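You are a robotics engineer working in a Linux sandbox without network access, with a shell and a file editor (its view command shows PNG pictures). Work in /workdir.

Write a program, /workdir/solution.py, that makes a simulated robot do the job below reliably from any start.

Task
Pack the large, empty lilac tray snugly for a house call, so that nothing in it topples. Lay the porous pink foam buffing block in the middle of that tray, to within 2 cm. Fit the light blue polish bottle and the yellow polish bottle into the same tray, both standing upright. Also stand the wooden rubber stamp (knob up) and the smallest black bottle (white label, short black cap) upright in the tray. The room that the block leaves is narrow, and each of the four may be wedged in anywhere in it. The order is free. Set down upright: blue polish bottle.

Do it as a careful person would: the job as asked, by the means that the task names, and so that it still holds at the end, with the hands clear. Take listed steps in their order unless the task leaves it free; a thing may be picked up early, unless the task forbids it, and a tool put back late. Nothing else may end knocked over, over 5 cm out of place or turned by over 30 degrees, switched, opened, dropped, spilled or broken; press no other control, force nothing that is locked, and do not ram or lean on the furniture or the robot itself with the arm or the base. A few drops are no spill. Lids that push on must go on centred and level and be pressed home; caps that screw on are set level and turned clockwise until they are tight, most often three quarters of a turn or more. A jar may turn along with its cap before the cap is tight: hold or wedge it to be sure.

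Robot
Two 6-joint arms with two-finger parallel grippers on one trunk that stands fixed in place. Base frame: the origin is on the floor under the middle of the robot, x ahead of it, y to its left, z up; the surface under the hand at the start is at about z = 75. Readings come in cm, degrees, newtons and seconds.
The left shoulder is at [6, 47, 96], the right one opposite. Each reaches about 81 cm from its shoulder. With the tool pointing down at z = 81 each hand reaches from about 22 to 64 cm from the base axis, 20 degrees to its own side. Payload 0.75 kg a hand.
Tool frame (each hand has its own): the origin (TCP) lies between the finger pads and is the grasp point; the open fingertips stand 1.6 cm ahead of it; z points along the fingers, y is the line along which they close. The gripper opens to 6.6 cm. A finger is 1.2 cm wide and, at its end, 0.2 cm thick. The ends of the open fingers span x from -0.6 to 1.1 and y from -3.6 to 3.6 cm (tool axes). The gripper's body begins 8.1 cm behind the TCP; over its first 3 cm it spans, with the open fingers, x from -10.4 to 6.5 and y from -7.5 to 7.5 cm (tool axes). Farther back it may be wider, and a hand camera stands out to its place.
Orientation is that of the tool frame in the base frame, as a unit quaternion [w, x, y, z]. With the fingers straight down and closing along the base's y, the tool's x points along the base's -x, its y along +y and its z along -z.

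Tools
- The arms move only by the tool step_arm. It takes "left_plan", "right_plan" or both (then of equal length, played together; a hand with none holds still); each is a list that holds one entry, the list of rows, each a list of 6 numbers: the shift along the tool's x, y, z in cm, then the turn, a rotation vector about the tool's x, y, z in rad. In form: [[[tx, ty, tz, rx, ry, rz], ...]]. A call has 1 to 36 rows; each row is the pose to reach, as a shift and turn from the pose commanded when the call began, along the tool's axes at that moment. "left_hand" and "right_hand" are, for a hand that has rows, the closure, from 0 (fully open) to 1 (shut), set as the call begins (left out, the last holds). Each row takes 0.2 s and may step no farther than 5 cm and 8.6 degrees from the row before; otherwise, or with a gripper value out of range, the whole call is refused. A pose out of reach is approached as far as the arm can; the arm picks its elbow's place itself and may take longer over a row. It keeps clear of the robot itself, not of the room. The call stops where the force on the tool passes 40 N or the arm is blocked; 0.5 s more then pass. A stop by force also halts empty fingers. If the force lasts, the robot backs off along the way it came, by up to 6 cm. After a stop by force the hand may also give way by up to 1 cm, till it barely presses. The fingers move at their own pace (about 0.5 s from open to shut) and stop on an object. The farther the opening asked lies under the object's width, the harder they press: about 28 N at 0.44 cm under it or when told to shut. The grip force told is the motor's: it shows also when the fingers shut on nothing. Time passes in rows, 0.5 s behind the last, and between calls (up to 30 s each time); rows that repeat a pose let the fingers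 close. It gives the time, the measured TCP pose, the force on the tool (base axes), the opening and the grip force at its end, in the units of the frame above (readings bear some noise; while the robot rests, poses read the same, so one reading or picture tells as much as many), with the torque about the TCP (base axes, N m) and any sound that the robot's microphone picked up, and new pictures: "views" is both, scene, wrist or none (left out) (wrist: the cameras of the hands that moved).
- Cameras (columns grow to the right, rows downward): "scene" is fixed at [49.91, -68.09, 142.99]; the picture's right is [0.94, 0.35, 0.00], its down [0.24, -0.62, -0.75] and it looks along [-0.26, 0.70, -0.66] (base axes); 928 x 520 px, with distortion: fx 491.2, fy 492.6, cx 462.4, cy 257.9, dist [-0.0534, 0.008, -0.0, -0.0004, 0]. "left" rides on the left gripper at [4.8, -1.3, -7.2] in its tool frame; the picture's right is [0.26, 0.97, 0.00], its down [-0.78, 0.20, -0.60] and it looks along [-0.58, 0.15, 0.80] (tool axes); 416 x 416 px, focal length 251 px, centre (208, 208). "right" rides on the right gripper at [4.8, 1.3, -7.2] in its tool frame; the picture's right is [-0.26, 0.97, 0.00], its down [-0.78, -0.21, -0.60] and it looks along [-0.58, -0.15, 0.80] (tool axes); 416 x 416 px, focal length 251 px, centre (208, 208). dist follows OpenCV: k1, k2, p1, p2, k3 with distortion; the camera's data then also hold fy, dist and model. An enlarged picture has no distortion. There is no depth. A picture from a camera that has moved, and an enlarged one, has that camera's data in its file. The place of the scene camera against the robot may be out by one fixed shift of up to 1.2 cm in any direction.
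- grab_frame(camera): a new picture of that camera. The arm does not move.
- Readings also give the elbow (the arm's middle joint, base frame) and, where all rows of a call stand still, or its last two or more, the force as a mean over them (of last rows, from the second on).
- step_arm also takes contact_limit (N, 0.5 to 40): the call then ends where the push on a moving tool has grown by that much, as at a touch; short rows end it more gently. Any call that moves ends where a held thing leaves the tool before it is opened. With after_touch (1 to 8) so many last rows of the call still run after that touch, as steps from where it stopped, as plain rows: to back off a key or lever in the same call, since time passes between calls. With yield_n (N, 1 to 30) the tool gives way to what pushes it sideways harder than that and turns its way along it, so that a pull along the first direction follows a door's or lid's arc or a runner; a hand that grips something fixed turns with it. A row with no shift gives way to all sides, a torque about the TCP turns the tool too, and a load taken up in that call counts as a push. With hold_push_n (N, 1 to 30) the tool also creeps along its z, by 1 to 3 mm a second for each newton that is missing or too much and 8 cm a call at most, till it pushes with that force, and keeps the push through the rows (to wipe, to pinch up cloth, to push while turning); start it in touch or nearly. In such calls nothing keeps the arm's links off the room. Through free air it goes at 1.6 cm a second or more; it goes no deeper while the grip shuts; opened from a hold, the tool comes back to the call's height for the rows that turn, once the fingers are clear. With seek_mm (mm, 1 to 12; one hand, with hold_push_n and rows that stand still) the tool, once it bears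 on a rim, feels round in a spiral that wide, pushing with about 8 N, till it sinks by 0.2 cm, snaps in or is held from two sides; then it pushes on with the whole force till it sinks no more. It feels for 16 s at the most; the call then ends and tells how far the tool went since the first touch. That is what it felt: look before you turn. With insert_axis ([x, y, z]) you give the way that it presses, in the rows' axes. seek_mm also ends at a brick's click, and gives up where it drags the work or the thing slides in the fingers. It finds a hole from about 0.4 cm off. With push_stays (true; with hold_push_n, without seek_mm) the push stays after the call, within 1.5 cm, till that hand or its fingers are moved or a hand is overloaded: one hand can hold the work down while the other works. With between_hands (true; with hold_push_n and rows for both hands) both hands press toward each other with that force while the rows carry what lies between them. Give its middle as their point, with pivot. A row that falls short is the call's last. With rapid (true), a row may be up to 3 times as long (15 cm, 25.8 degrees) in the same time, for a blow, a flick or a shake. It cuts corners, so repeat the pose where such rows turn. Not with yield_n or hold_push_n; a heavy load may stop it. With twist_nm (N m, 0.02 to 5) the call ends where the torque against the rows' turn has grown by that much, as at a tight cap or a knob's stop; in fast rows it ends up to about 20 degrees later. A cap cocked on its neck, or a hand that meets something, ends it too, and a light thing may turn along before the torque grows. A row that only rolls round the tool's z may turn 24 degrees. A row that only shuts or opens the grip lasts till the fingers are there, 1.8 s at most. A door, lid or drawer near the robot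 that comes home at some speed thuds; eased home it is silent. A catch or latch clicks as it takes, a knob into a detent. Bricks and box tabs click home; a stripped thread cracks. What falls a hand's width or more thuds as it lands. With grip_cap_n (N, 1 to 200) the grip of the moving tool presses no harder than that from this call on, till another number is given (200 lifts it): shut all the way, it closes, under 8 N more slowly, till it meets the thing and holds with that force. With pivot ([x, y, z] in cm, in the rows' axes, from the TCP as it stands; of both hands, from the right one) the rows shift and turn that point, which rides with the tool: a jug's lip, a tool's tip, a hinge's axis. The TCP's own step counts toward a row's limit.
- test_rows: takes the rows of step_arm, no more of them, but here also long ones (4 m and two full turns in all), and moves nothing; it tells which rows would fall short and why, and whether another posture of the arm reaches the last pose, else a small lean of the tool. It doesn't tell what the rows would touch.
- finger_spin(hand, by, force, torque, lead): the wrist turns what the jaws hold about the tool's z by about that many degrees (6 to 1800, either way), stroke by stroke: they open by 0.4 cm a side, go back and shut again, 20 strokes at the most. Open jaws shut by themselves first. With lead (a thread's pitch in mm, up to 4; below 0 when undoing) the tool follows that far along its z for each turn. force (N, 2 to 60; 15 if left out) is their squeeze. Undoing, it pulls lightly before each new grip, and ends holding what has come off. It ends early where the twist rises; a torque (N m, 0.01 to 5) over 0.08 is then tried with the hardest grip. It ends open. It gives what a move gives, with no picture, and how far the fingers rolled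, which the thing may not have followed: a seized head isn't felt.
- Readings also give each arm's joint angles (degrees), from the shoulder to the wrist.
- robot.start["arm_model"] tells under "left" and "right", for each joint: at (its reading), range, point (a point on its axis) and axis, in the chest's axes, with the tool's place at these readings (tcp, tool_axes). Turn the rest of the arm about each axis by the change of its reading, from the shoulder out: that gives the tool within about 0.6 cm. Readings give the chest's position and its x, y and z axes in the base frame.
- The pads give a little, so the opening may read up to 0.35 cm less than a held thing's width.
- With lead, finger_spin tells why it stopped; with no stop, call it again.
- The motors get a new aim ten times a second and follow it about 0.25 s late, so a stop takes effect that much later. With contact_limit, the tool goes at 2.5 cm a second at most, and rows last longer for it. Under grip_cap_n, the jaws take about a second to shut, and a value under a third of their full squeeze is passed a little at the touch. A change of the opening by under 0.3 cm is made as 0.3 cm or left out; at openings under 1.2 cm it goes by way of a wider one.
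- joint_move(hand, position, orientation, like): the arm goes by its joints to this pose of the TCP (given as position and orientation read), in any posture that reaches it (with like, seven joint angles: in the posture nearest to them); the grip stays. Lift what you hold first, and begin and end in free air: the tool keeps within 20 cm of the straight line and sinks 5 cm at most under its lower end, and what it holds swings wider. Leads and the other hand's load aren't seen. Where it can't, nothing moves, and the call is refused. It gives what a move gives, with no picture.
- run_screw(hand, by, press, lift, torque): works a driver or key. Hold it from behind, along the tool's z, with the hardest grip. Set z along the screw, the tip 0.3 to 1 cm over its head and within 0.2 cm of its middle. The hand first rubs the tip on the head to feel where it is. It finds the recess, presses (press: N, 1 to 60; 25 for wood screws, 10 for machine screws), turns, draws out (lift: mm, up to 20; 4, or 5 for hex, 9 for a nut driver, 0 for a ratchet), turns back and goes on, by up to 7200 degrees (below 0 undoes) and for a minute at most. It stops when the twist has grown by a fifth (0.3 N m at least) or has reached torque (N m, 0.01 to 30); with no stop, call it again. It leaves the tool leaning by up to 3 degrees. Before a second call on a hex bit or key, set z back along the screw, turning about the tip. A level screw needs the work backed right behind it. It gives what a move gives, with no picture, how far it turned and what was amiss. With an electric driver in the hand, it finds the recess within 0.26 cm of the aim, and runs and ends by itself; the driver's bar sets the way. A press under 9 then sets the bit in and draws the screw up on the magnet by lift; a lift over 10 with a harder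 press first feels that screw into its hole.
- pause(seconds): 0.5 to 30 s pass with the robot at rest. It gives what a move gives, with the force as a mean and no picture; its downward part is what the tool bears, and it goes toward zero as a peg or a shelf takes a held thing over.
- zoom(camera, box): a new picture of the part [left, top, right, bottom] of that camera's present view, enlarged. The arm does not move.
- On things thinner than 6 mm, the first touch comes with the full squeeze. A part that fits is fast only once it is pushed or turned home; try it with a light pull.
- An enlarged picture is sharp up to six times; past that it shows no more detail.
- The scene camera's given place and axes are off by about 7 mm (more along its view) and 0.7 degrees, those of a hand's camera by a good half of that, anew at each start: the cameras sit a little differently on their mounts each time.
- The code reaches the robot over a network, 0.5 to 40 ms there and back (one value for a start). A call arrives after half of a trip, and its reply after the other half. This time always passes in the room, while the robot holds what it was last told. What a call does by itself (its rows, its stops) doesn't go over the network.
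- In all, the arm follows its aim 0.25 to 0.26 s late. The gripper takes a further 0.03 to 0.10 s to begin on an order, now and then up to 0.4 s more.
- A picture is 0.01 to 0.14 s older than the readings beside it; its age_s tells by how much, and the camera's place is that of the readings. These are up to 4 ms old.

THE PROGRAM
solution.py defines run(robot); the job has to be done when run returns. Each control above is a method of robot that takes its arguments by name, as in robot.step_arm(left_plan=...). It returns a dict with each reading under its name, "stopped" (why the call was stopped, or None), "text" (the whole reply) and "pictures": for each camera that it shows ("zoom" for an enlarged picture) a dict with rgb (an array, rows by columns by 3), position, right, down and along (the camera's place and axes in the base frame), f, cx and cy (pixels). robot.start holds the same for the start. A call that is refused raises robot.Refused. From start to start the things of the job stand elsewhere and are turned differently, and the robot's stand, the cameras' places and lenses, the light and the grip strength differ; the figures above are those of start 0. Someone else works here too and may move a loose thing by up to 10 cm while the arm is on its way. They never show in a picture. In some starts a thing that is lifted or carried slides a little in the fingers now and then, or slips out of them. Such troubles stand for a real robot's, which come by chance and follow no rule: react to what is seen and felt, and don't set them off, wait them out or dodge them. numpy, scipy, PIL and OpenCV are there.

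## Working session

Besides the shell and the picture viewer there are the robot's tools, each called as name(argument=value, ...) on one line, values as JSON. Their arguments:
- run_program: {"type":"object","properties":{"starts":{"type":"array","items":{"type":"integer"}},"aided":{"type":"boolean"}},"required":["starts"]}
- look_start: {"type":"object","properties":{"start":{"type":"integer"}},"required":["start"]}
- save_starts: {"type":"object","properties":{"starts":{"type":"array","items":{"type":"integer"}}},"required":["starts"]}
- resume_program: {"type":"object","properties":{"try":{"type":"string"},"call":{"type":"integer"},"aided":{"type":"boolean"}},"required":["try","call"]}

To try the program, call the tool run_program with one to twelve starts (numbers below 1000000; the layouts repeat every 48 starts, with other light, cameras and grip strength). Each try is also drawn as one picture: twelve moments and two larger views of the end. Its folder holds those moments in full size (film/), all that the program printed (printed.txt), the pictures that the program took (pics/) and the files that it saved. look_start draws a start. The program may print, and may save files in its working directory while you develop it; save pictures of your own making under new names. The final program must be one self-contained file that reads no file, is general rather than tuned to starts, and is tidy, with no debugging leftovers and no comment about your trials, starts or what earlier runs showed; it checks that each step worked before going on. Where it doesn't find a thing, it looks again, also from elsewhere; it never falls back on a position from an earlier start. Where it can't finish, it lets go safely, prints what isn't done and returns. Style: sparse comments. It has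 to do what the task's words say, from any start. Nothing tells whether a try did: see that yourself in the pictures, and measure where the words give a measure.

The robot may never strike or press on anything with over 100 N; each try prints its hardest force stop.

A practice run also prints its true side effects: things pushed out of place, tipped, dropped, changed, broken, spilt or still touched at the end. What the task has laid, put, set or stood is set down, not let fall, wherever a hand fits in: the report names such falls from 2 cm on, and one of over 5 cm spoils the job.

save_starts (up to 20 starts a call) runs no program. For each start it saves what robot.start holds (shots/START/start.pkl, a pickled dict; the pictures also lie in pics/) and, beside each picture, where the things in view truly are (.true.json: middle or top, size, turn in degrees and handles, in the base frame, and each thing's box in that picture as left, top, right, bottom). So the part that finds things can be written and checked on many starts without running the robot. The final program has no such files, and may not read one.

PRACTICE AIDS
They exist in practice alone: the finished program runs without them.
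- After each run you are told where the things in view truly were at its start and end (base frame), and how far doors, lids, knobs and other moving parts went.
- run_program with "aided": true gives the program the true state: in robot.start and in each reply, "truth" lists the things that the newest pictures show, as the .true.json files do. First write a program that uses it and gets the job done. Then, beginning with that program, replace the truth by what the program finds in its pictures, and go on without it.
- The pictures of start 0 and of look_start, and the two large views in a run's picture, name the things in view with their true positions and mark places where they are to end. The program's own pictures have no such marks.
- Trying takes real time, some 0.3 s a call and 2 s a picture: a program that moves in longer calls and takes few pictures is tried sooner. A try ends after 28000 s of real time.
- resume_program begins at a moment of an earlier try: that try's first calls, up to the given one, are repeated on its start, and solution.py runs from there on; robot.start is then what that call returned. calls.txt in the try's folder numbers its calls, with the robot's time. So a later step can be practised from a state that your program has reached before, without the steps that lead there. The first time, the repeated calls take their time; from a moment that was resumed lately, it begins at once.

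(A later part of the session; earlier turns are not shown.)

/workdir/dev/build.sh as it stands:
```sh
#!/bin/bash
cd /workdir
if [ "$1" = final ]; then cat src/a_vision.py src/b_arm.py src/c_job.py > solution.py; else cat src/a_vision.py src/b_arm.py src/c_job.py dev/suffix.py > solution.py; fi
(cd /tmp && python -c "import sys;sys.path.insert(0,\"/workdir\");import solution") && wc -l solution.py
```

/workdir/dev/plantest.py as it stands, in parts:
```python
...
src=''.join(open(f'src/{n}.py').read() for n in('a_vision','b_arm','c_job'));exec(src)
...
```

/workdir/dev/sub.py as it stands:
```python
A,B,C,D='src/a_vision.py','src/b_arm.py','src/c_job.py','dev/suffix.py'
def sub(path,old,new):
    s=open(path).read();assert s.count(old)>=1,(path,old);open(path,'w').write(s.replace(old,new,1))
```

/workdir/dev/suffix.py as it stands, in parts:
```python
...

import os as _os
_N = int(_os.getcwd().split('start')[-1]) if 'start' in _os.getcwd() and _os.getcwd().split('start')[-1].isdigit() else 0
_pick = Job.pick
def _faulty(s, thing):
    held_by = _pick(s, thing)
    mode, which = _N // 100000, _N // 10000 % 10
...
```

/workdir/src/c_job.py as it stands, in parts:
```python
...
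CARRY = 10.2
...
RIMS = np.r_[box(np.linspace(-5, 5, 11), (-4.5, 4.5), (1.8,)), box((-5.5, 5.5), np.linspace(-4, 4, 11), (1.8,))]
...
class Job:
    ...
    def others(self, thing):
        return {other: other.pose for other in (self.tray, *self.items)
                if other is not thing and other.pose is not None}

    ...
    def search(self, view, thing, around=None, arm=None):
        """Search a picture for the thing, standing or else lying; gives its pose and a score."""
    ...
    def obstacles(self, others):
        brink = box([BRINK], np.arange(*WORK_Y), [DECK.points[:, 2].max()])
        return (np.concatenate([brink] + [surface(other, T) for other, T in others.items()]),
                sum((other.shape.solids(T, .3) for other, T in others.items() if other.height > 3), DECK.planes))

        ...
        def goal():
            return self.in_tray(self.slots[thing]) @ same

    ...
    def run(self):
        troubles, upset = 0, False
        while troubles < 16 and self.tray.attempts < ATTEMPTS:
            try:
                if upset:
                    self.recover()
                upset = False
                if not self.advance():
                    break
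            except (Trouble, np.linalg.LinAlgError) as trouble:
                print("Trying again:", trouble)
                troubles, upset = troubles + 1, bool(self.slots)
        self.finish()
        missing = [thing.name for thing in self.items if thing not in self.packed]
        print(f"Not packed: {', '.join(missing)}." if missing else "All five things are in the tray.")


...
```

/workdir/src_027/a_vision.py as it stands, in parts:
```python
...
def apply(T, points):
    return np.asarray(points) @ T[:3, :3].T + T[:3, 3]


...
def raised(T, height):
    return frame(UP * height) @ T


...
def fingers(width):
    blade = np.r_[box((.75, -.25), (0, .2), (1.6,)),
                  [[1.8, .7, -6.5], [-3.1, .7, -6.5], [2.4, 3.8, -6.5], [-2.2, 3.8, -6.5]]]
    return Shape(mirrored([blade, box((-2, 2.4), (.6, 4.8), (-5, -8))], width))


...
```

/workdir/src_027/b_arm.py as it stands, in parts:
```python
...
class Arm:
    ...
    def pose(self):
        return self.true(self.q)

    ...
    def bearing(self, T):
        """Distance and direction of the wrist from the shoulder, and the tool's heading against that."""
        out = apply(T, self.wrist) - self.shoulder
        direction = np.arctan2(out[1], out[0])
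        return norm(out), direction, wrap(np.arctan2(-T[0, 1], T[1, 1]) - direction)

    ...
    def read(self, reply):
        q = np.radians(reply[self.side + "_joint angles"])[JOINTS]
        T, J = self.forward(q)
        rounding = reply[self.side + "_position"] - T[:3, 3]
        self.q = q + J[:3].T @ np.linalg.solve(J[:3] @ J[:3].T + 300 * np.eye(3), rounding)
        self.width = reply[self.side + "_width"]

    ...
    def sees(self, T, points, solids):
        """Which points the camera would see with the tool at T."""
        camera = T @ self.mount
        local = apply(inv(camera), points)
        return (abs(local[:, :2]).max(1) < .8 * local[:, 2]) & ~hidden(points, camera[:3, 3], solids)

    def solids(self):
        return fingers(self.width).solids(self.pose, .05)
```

View /tmp/a.png

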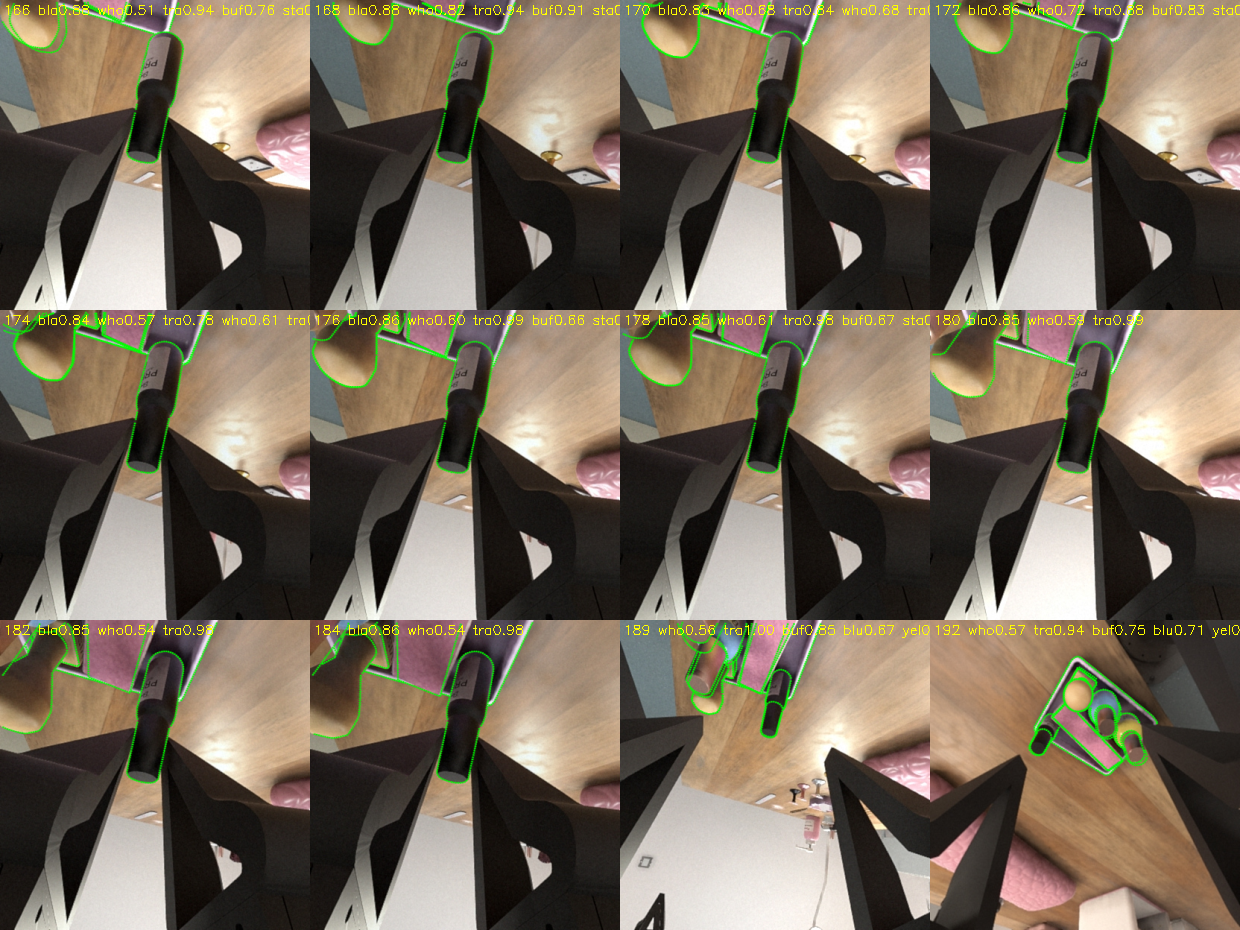

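```bash
cd /workdir; export OMP_NUM_THREADS=1; grep -E "^\[ *(14[5-9]|15[0-9]|16[0-4]|17[0-9]) " runs/029_start80424/trace.txt | cut -c1-170 | grep -v -E "slipped|sight_load|packed "; grep -h "PLAN.*roll None spot None" runs/02[789]*/trace.txt | sed -E 's/.*PLAN (\w+).*tilt ([0-9]+).*/\1 \2/' | awk '{print $1, int(($2+4)/10)*10}' | sort | uniq -c
```

```text
[145   234s]   move r [ 26.9  -10.45  87.5 ] miss [-0.    0.05  0.12] w 3.16
[147   236s]    fit fit_filled whole m=0.77 n=389 d [-0.04 -0.02  0.07] rot [0.1 0.1 0.4]
[147   236s]    fit sight tray m=0.94 d [-0.05 -0.04  0.12] rot [0.1 0.1 0.3] doubt 0.005 0.003
[147   236s] DONE skew [array([ 1.4, -0.3, -0.1]), array([ 0.5, -1.6,  0. ])] shift [-0.41 -0.12] real 463s
[147   236s]    room 0.27
[147   236s] PLAN black bottle left at [32.07 26.59 75.  ] tilt 32 reach/roll [25.22 -0.82] spot None there [50.11 -0.27]
[148   244s]   move r [ 27.99 -39.93 104.02] miss [-0.13 -0.05  0.26] w 6.56
[149   250s]   move l [30.29 32.05 87.51] miss [-0.46 -0.44 -0.45] w 6.56
[150   250s]    fit sight black bottle m=0.88 n=73 d [ 0.34  0.82 -0.69] rot [0.  0.3 0. ]
[152   254s]   move l [32.53 27.25 87.51] miss [ 0.17 -0.23  0.24] w 3.83
[153   256s]   move l [32.53 27.25 84.4 ] miss [-0.02  0.03 -0.06] w 3.83
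[154   256s]    fit sight black bottle m=0.93 n=102 d [-0.58 -0.05  0.28] rot [0.8 0.6 0. ]
[155   257s]   move l [32.04 27.08 81.01] miss [-0.08  0.03  0.1 ] w 3.83
[156   257s]    fit sight black bottle m=0.93 n=139 d [-0.18  0.23 -0.09] rot [ 1.4  0.6 -0. ]
[159   264s]   move l [31.93 27.36 85.2 ] miss [0.21 0.17 0.26] w 1.54
[160   264s] PLAN black bottle left at [32.18 27.51 85.46] tilt 33 reach/roll None spot None there [50.02 -0.33]
[161   267s]   move l [25.83  6.7  85.6 ] miss [ 0.06  0.05 -0.56] w 1.54
[162   267s]    fit fit_filled whole m=0.84 n=142 d [ 0.9  -0.32  1.09] rot [-2.5 -0.8  6.4]
[162   267s]    fit sight tray m=0.95 d [ 0.9  -0.32  1.1 ] rot [-2.5 -0.8  6.4] doubt 0.047 0.009
[162   267s]    room 0.27
[163   271s]   move l [32.8  -6.55 85.2 ] miss [ 0.06  0.24 -0.22] w 1.54
[164   271s]    room 0.27
[170   276s]    fit fit_filled whole m=0.68 n=172 d [-0.01 -0.06 -0.06] rot [-0.1 -0.1  0.2]
[170   276s]    fit sight tray m=0.84 d [ 0.02 -0.07 -0.06] rot [-0.1 -0.1 -0.2] doubt 0.010 0.006
[170   276s]    fit fit_filled whole m=0.68 n=175 d [ 0.02 -0.09 -0.06] rot [ 0.9 -1.6  1. ]
[170   276s]    fit sight tray m=0.91 d [-0.   -0.1  -0.06] rot [ 0.9 -1.6  1.1] doubt 0.078 0.008
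[170   276s]    room 0.32
[171   279s]   move l [32.19 -7.25 79.9 ] miss [ 0.04  0.07 -0.08] w 1.54
[172   279s]    fit fit_filled whole m=0.72 n=150 d [0.03 0.04 0.04] rot [ 0.2 -0.1  0.2]
[172   279s]    fit sight tray m=0.88 d [0.03 0.04 0.04] rot [ 0.2 -0.1  0.2] doubt 0.010 0.007
[172   279s]    room 0.32
[173   281s]   move l [32.2  -7.24 78.4 ] miss [-0.1  -0.05  0.06] w 1.54
[174   281s]    fit fit_filled whole m=0.57 n=211 d [-0.1  -0.03 -0.08] rot [-0.  -0.2  0. ]
[174   281s]    fit sight tray m=0.78 d [-0.1  -0.04 -0.08] rot [-0.  -0.2  0.1] doubt 0.008 0.004
[174   281s]    fit fit_filled whole m=0.61 n=217 d [-0.16 -0.12 -0.09] rot [ 2.  -2.8  2.6]
[174   281s]    fit sight tray m=0.99 d [-0.16 -0.12 -0.09] rot [ 2.  -2.8  2.7] doubt 0.078 0.005
[174   281s]    room 0.29
[175   284s]   move l [31.74 -7.52 78.4 ] miss [ 0.09  0.05 -0.29] w 1.54
[176   284s]    fit fit_filled whole m=0.60 n=235 d [-0.04 -0.16  0.02] rot [-0.3 -0.1 -0.5]
[176   284s]    fit sight tray m=0.99 d [-0.05 -0.16  0.02] rot [-0.3 -0.1 -0.3] doubt 0.008 0.004
[176   284s]    room 0.28
[177   286s]   move l [31.67 -7.66 78.4 ] miss [-0.03  0.11 -0.13] w 1.54
[178   286s]    fit fit_filled whole m=0.61 n=232 d [-0.03  0.02  0.02] rot [-0.  0.  0.]
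[178   286s]    fit sight tray m=0.98 d [-0.03  0.02  0.02] rot [-0.   0.   0.1] doubt 0.005 0.003
[178   286s]    room 0.27
[179   288s]   move l [31.66 -7.63 77.2 ] miss [0.07 0.13 0.31] w 1.54
     10 black 0
     14 black 10
      6 black 20
      4 black 30
     16 blue 0
      4 blue 10
      9 blue 20
      5 blue 30
      7 buffing 0
     11 buffing 10
      8 buffing 20
      8 buffing 30
      8 stamp 0
     13 stamp 10
     10 stamp 20
      3 stamp 30
      5 yellow 0
     12 yellow 10
     10 yellow 20
      7 yellow 30
```

```bash
cd /workdir; cat > dev/blind.py <<'E'
import glob,re,sys,numpy as np
rows=[]
for d in sorted(sum([glob.glob('runs/'+a+'*') for a in sys.argv[1].split(',')],[])):
    t=open(d+'/trace.txt').read().split('\n');cur=None
    for l in t:
        m=re.search(r'PLAN (\w+).*tilt (\d+) reach/roll None spot None',l)
        if m: cur=dict(run=d[5:],k=m[1],tilt=int(m[2]),seq=[]);rows.append(cur);continue
        if 'PLAN' in l or 'DONE' in l: cur=None
        if cur is None: continue
        m=re.search(r'move \w \[(.*?)\]',l)
        if m: cur['seq'].append([float(m[1].split()[2]),None,None,int(l[1:].split()[0])])
        m=re.search(r'fit sight tray m=(\S+) d \[(.*?)\] rot \[(.*?)\]',l)
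        if m and cur['seq']: cur['seq'][-1][1:3]=np.hypot(*np.array(m[2].split(),float)[:2]),np.hypot(*np.array(m[3].split(),float)[:2])
out=[]
for r in rows:
    s=r['seq'];i=next((i for i,x in enumerate(s) if x[0]<81),None)
    if i is None: continue
    out.append((s[i][1] if s[i][1] is not None else 9,r['run'],r['k'],r['tilt'],s[i][3],'blind' if s[i-1][1] is None else '',s[i][2]))
out.sort(reverse=True);print(len(out),'blind',sum(o[5]=='blind' for o in out),np.percentile([o[0] for o in out],[50,90,97]))
for o in out[:14]+[o for o in out[14:] if o[5]]:print(round(o[0],2),*o[1:6],o[6] and round(o[6],1))
E
python dev/blind.py 023,024,025,027,028,029
```

```text
323 blind 68 [0.09848858 9.         9.        ]
9 029_start98405 buffing 12 42 blind None
9 029_start93793 buffing 11 36 blind None
9 029_start8698 buffing 12 93 blind None
9 029_start80424 buffing 0 32 blind None
9 029_start80140 buffing 21 47 blind None
9 029_start7855 buffing 31 33 blind None
9 029_start76521 buffing 32 46 blind None
9 029_start49706 buffing 31 30 blind None
9 029_start44018 buffing 1 34 blind None
9 029_start3485 buffing 1 30 blind None
9 029_start28134 buffing 11 31 blind None
9 029_start11204 buffing 10 31 blind None
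9 028_start91645 buffing 22 61 blind None
9 028_start88386 buffing 31 62 blind None
9 028_start70051 buffing 11 69 blind None
9 028_start65637 buffing 22 42 blind None
9 028_start54398 buffing 22 60 blind None
9 028_start42632 buffing 2 34 blind None
9 028_start24839 buffing 22 35 blind None
9 028_start21892 buffing 32 44 blind None
9 028_start19599 buffing 21 43 blind None
9 028_start18192 buffing 22 56 blind None
9 028_start16542 buffing 1 43 blind None
9 028_start12022 buffing 11 33 blind None
9 027_start84439 buffing 11 33 blind None
9 027_start83537 buffing 11 35 blind None
9 027_start74762 buffing 31 33 blind None
9 027_start74082 buffing 32 58 blind None
9 027_start67998 buffing 1 34 blind None
9 027_start34850 buffing 1 32 blind None
9 027_start340 buffing 31 39 blind None
9 027_start29569 buffing 10 36 blind None
9 027_start22011 buffing 12 31 blind None
9 027_start1984 buffing 21 30 blind None
9 025_start85987 buffing 32 72 blind None
9 025_start84889 buffing 1 49 blind None
9 025_start83780 buffing 11 44 blind None
9 025_start52399 buffing 31 35 blind None
9 025_start440021 buffing 1 41 blind None
9 025_start29569 buffing 11 34 blind None
9 025_start1984 buffing 22 34 blind None
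9 025_start140026 buffing 12 63 blind None
9 025_start120020 buffing 9 35 blind None
9 025_start11916 buffing 1 32 blind None
9 024_start440021 buffing 2 35 blind None
9 024_start430039 buffing 11 33 blind None
9 024_start22011 buffing 11 33 blind None
9 024_start140028 buffing 1 45 blind None
9 024_start140026 buffing 22 70 blind None
9 024_start130035 buffing 12 69 blind None
9 024_start130009 buffing 0 30 blind None
9 024_start120020 buffing 11 33 blind None
9 024_start11916 buffing 1 32 blind None
9 024_start110027 buffing 0 48 blind None
9 023_start86765 buffing 2 47 blind None
9 023_start84439 buffing 11 31 blind None
9 023_start83537 buffing 12 33 blind None
9 023_start65238 buffing 21 35 blind None
9 023_start6408 buffing 0 32 blind None
9 023_start36011 buffing 11 33 blind None
9 023_start34850 buffing 1 32 blind None
9 023_start32883 buffing 11 56 blind None
9 023_start26217 buffing 30 36 blind None
9 023_start22011 buffing 12 31 blind None
9 023_start18119 buffing 28 41 blind None
9 023_start11916 buffing 1 32 blind None
1.48 029_start80424 black 33 165 blind 4.8
0.38 025_start52399 yellow 32 136 blind 0.3
```

```bash
cd /workdir; ls -t dev | head -40 | tr '\n' ' '; echo; cat dev/plan*.py | head -70
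```

```text
blind.py suffix.py stamptest.py stampset.py crop.py leanstat.py fliptest.py loadtest.py slides.py lying.py scenetest.py hcands.py cands.py swingtest.py rimtest.py replay.py prof.py relerr.py refit.py lietest.py plantest.py sum.py face2.py face.py blk.py dettest.py plat.py col.py sub.py tt.py reg.py show.py build.sh tau.py mv.py models.py armrep.py armtest.py objfit.py trayfit.py 
import sys,pickle,json,time;sys.path.insert(0,'.');sys.path.insert(0,'dev')
src=''.join(open(f'src/{n}.py').read() for n in('a_vision','b_arm','c_job'));exec(src)
np.set_printoptions(precision=1,suppress=True,linewidth=200)
NM=['swab tray','buffing block','sky polish bottle','lemon polish bottle','rubber stamp','primer bottle']
class R: pass
for s in map(int,sys.argv[1:]):
    r=R();r.start=pickle.load(open(f'shots/{s}/start.pkl','rb'));j=Job(r)
    tr={t['name']:t for t in json.load(open(f'shots/{s}/pics/000_scene.true.json'))['things'] if t['name'] in NM}
    for th,n in zip((j.tray,*j.items),NM):th.pose=flat(*tr[n].get('centre',tr[n].get('top'))[:2],75,np.radians(tr[n]['yaw']))
    j.survey()
    t0=time.time();j.choose_layout();o=f'{s:2d} {j.tray.pose[:2,3]}'
    while j.waiting():
        th=j.first_to_move(j.waiting()[0])
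        j.rearrange()
        for k in range(1):
            th.attempts+=1
            try:arm,g,a,b,spot=j.plan(th,th.pose)
            except Trouble as e:o+=' | FAIL';break
            goal=j.in_tray(j.slots[th]) if spot is None else spot
            pts=j.obstacles(j.others(th))[0]
            c=[clearance(Shape(fingers(w).parts+PALM),T@g,pts,j.furniture) for T,w in((th.pose@a,j.opening(th)),(goal@b,th.width+.9))]
            o+=f" |{th.name[:3]} {arm.side[0]}{'' if spot is None else '*'} t{np.degrees(np.pi-lean_of(g)):.0f} r{max(arm.bearing(th.pose@a@g)[0],arm.bearing(goal@b@g)[0]):.0f} c{min(c):.1f}"
            th.pose=goal@b
            if spot is None:j.packed[th]=j.slots[th];break
    print(o,f'{time.time()-t0:.0f}s',flush=True)
```

```bash
cd /workdir; export OMP_NUM_THREADS=1; python - <<'E'
s=open('dev/plantest.py').read()
s=s.replace("exec(src)","\nimport os\nfor a,b in eval(os.environ.get('SUB','[]')):\n    assert a in src;src=src.replace(a,b)\nexec(src)")
s=s.replace("            th.pose=goal@b\n","""            if spot is None:
                P=raised(goal@b@g,CARRY);o+=' v%d'%arm.sees(P,apply(j.tray.pose,RIMS),j.obstacles(j.others(th))[1]+fingers(th.width).solids(P)).sum()
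            th.pose=goal@b\n""").replace(" r{max(arm.bearing(th.pose@a@g)[0],arm.bearing(goal@b@g)[0]):.0f} c{min(c):.1f}","")
open('dev/plantest2.py','w').write(s)
E
python dev/plantest2.py $(seq 0 31) > /tmp/p0.txt &
SUB='[("                cost += 2 * np.exp(-seen / 2.5).sum()\n","                cost += 2 * np.exp(-seen / 2.5).sum()\n                cost += 3 * np.exp(-arm.sees(raised(tool, CARRY), rims, solids).sum() / 2.5)\n")]' python dev/plantest2.py $(seq 0 31) > /tmp/p1.txt; wait; sed -i 's/ [0-9]*s$//' /tmp/p0.txt /tmp/p1.txt; cat /tmp/p0.txt; echo; diff /tmp/p0.txt /tmp/p1.txt | grep '^>'
```

```text
 0 [29.3 10.2] |buf r t22 v25 |blu l t0 v40 |yel r t22 v23 |sta r* t0 |sta l t12 v39 |bla l t0 v27
 1 [43.3 11.1] |buf l t12 v28 |blu l t12 v32 |yel r* t12 |yel l t12 v19 |sta r* t12 |sta l t12 v32 |bla l t12 v26
 2 [38.5  9.9] |buf l t0 v30 |blu l t0 v40 |yel r* t12 |yel l t12 v18 |sta r* t12 |sta l t12 v36 |bla l t0 v30
 3 [33.8 11.6] |buf r* t12 |buf l t12 v28 |blu l t0 v38 |yel r* t12 |yel l t12 v18 |sta r* t12 |sta l t12 v28 |bla l t0 v30
 4 [34.8  6. ] |buf r t32 v20 |blu l t0 v41 |yel r* t12 |yel l t22 v33 |sta r t22 v26 |bla l t12 v21
 5 [30.8  3.9] |buf r t12 v31 |blu l t0 v40 |yel r t32 v8 |sta r t22 v23 |bla l t0 v30
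 6 [35.5  0.7] |buf r t22 v24 |blu l t12 v44 |yel r t22 v20 |sta r t12 v40 |bla l t22 v18
 7 [32.   2.7] |buf r t22 v25 |blu l t0 v41 |yel r t12 v44 |sta r t22 v20 |bla l t12 v21
 8 [26.1 -8.2] |buf r t0 v31 |blu l t22 v28 |yel r t0 v35 |sta r t0 v32 |bla l t32 v8
 9 [31.2  7.3] |buf r t32 v22 |blu l t0 v42 |yel r t22 v33 |sta r t22 v20 |bla l t0 v27
10 [36.7  9.6] |yel r* t0 |buf r* t0 |buf l t12 v28 |blu l t0 v40 |yel r* t12 |yel l t12 v18 |sta r* t0 |sta l t12 v36 |bla l t0 v30
11 [27.4 -0.4] |buf r t12 v28 |blu l t12 v33 |yel r t0 v35 |sta r t12 v24 |bla l t0 v30
12 [32.9 -7. ] |buf r t0 v31 |blu l t32 v14 |yel r t0 v32 |sta r t12 v25 |bla l t22 v24
13 [44.   6.1] |buf r* t0 |buf l t22 v24 |blu l t12 v35 |yel r t32 v23 |sta r* t0 |sta l t12 v39 |bla l t22 v18
14 [34.1 11.7] |buf r* t12 |buf l t22 v24 |blu l t0 v41 |yel r t32 v21 |sta r* t12 |sta l t12 v39 |bla l t0 v26
15 [33.6  2. ] |buf r t12 v29 |blu l t12 v40 |yel r t12 v44 |sta r t22 v20 |bla l t12 v21
16 [30.6 -5.6] |buf r t22 v24 |blu l t22 v28 |yel r t12 v27 |sta r t0 v31 |bla l t32 v9
17 [38.8 -4.2] |buf r t12 v28 |blu l t32 v20 |yel r t12 v26 |sta r t0 v30 |bla l* t0 |bla r t22 v18
18 [45.5  3.9] |buf r* t12 |buf l t32 v20 |blu l t22 v29 |yel r t32 v22 |sta r* t12 |sta l t22 v32 |bla l t22 v18
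19 [32.7 13.8] |buf r* t12 |buf l t12 v28 |blu l t0 v40 |yel r* t12 |yel l t12 v20 |sta r* t12 |sta l t12 v37 |bla l t0 v30
20 [26.1  5.6] |buf r t12 v29 |blu l t0 v39 |yel r t12 v31 |sta r* t12 |sta l t22 v33 |bla l t0 v27
21 [36.3  5. ] |buf r t22 v25 |blu l t0 v40 |yel r t22 v26 |sta r* t0 |sta l t22 v33 |bla l t12 v21
22 [36.8 -2.8] |buf r t12 v28 |blu l t32 v2 |yel r t22 v12 |sta r t0 v34 |bla l t22 v17
23 [40.5  7.7] |buf l t32 v20 |blu l t12 v44 |yel r t32 v20 |sta r* t12 |sta l t22 v33 |bla l t12 v21
24 [27.8 -3.6] |buf r t0 v34 |blu l t12 v32 |yel r t0 v41 |sta r t0 v30 |bla l t22 v9
25 [ 36.  -11.8] |buf r t0 v30 |blu l* t12 |blu r t12 v35 |yel r t0 v32 |sta r t0 v34 |bla l t32 v17
26 [43.3 -0.4] |buf r t32 v20 |blu l t22 v26 |yel r* t12 |yel l t32 v2 |sta r t32 v15 |bla l t32 v14
27 [27.4 -0.3] |buf r t12 v29 |blu l t12 v33 |yel r t0 v36 |sta r t12 v24 |bla l t0 v31
28 [30.2  3.3] |buf r t22 v25 |blu l t0 v41 |yel r t12 v42 |sta r t22 v20 |bla l t0 v27
29 [27.2 -6.2] |buf r t0 v31 |blu l t32 v3 |yel r t0 v32 |sta r t0 v33 |bla l t12 v31
30 [30.7 -3.8] |buf r t0 v34 |blu l t22 v18 |yel r t0 v32 |sta r t0 v34 |bla l t12 v32
31 [39.8  1.4] |buf r t32 v20 |blu l t12 v34 |yel r t32 v8 |sta r t32 v15 |bla l t22 v17

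> 22 [36.8 -2.8] |buf r t12 v28 |blu l t32 v7 |yel r t22 v12 |sta r t0 v34 |bla l t22 v17
> 26 [43.3 -0.4] |buf r t32 v22 |blu l t32 v14 |yel r t12 v24 |sta r t22 v28 |bla l t22 v24
> 29 [27.2 -6.2] |buf r t0 v31 |blu l t22 v17 |yel r t0 v32 |sta r t0 v33 |bla l t12 v31
```

```bash
cd /workdir; cp -r src src_029; python - <<'E'
exec(open('dev/sub.py').read())
sub(C,"""                cost += 2 * np.exp(-seen / 2.5).sum()
""","""                seen_early = arm.sees(raised(tool, CARRY), rims, solids).sum()
                cost += 2 * np.exp(-seen / 2.5).sum() + 3 * np.exp(-seen_early / 2.5)
""")
sub(C,"except (Trouble, np.linalg.LinAlgError) as trouble:","except (Trouble, ValueError) as trouble:")
import random
random.seed(5)
out=[]
for w,lay in ((1,13),(1,26),(1,5),(2,3),(2,24),(2,31),(2,17),(4,1),(4,12),(4,22),(3,6),(0,9)):
    while True:
        n=100000+w*10000+random.randrange(10000)
        if n%48==lay:break
    out.append(n)
print(out)
E
dev/build.sh; grep -n -A32 "inject\|MODE" dev/suffix.py | head -60
```

```text
[110029, 113258, 110933, 125859, 120600, 125119, 125633, 146641, 141996, 144022, 138870, 100713]
1584 solution.py
162:        raise Trouble('injected')
163-    return held_by
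164-Job.pick = _faulty
165-_wrap('plan', _show_plan); _wrap('deliver', _show_bring); _wrap('rearrange', _show_re)
166-_run = run
167-def run(robot):
168-    try:
169-        _run(_Robot(robot))
170-    except Exception:
171-        print('CRASH', _tb.format_exc())
172-    _say('END', f"real {_tm.time() - _S['t0']:.0f}s")
173-    _pk.dump(_L, open('log.pkl', 'wb'))
```

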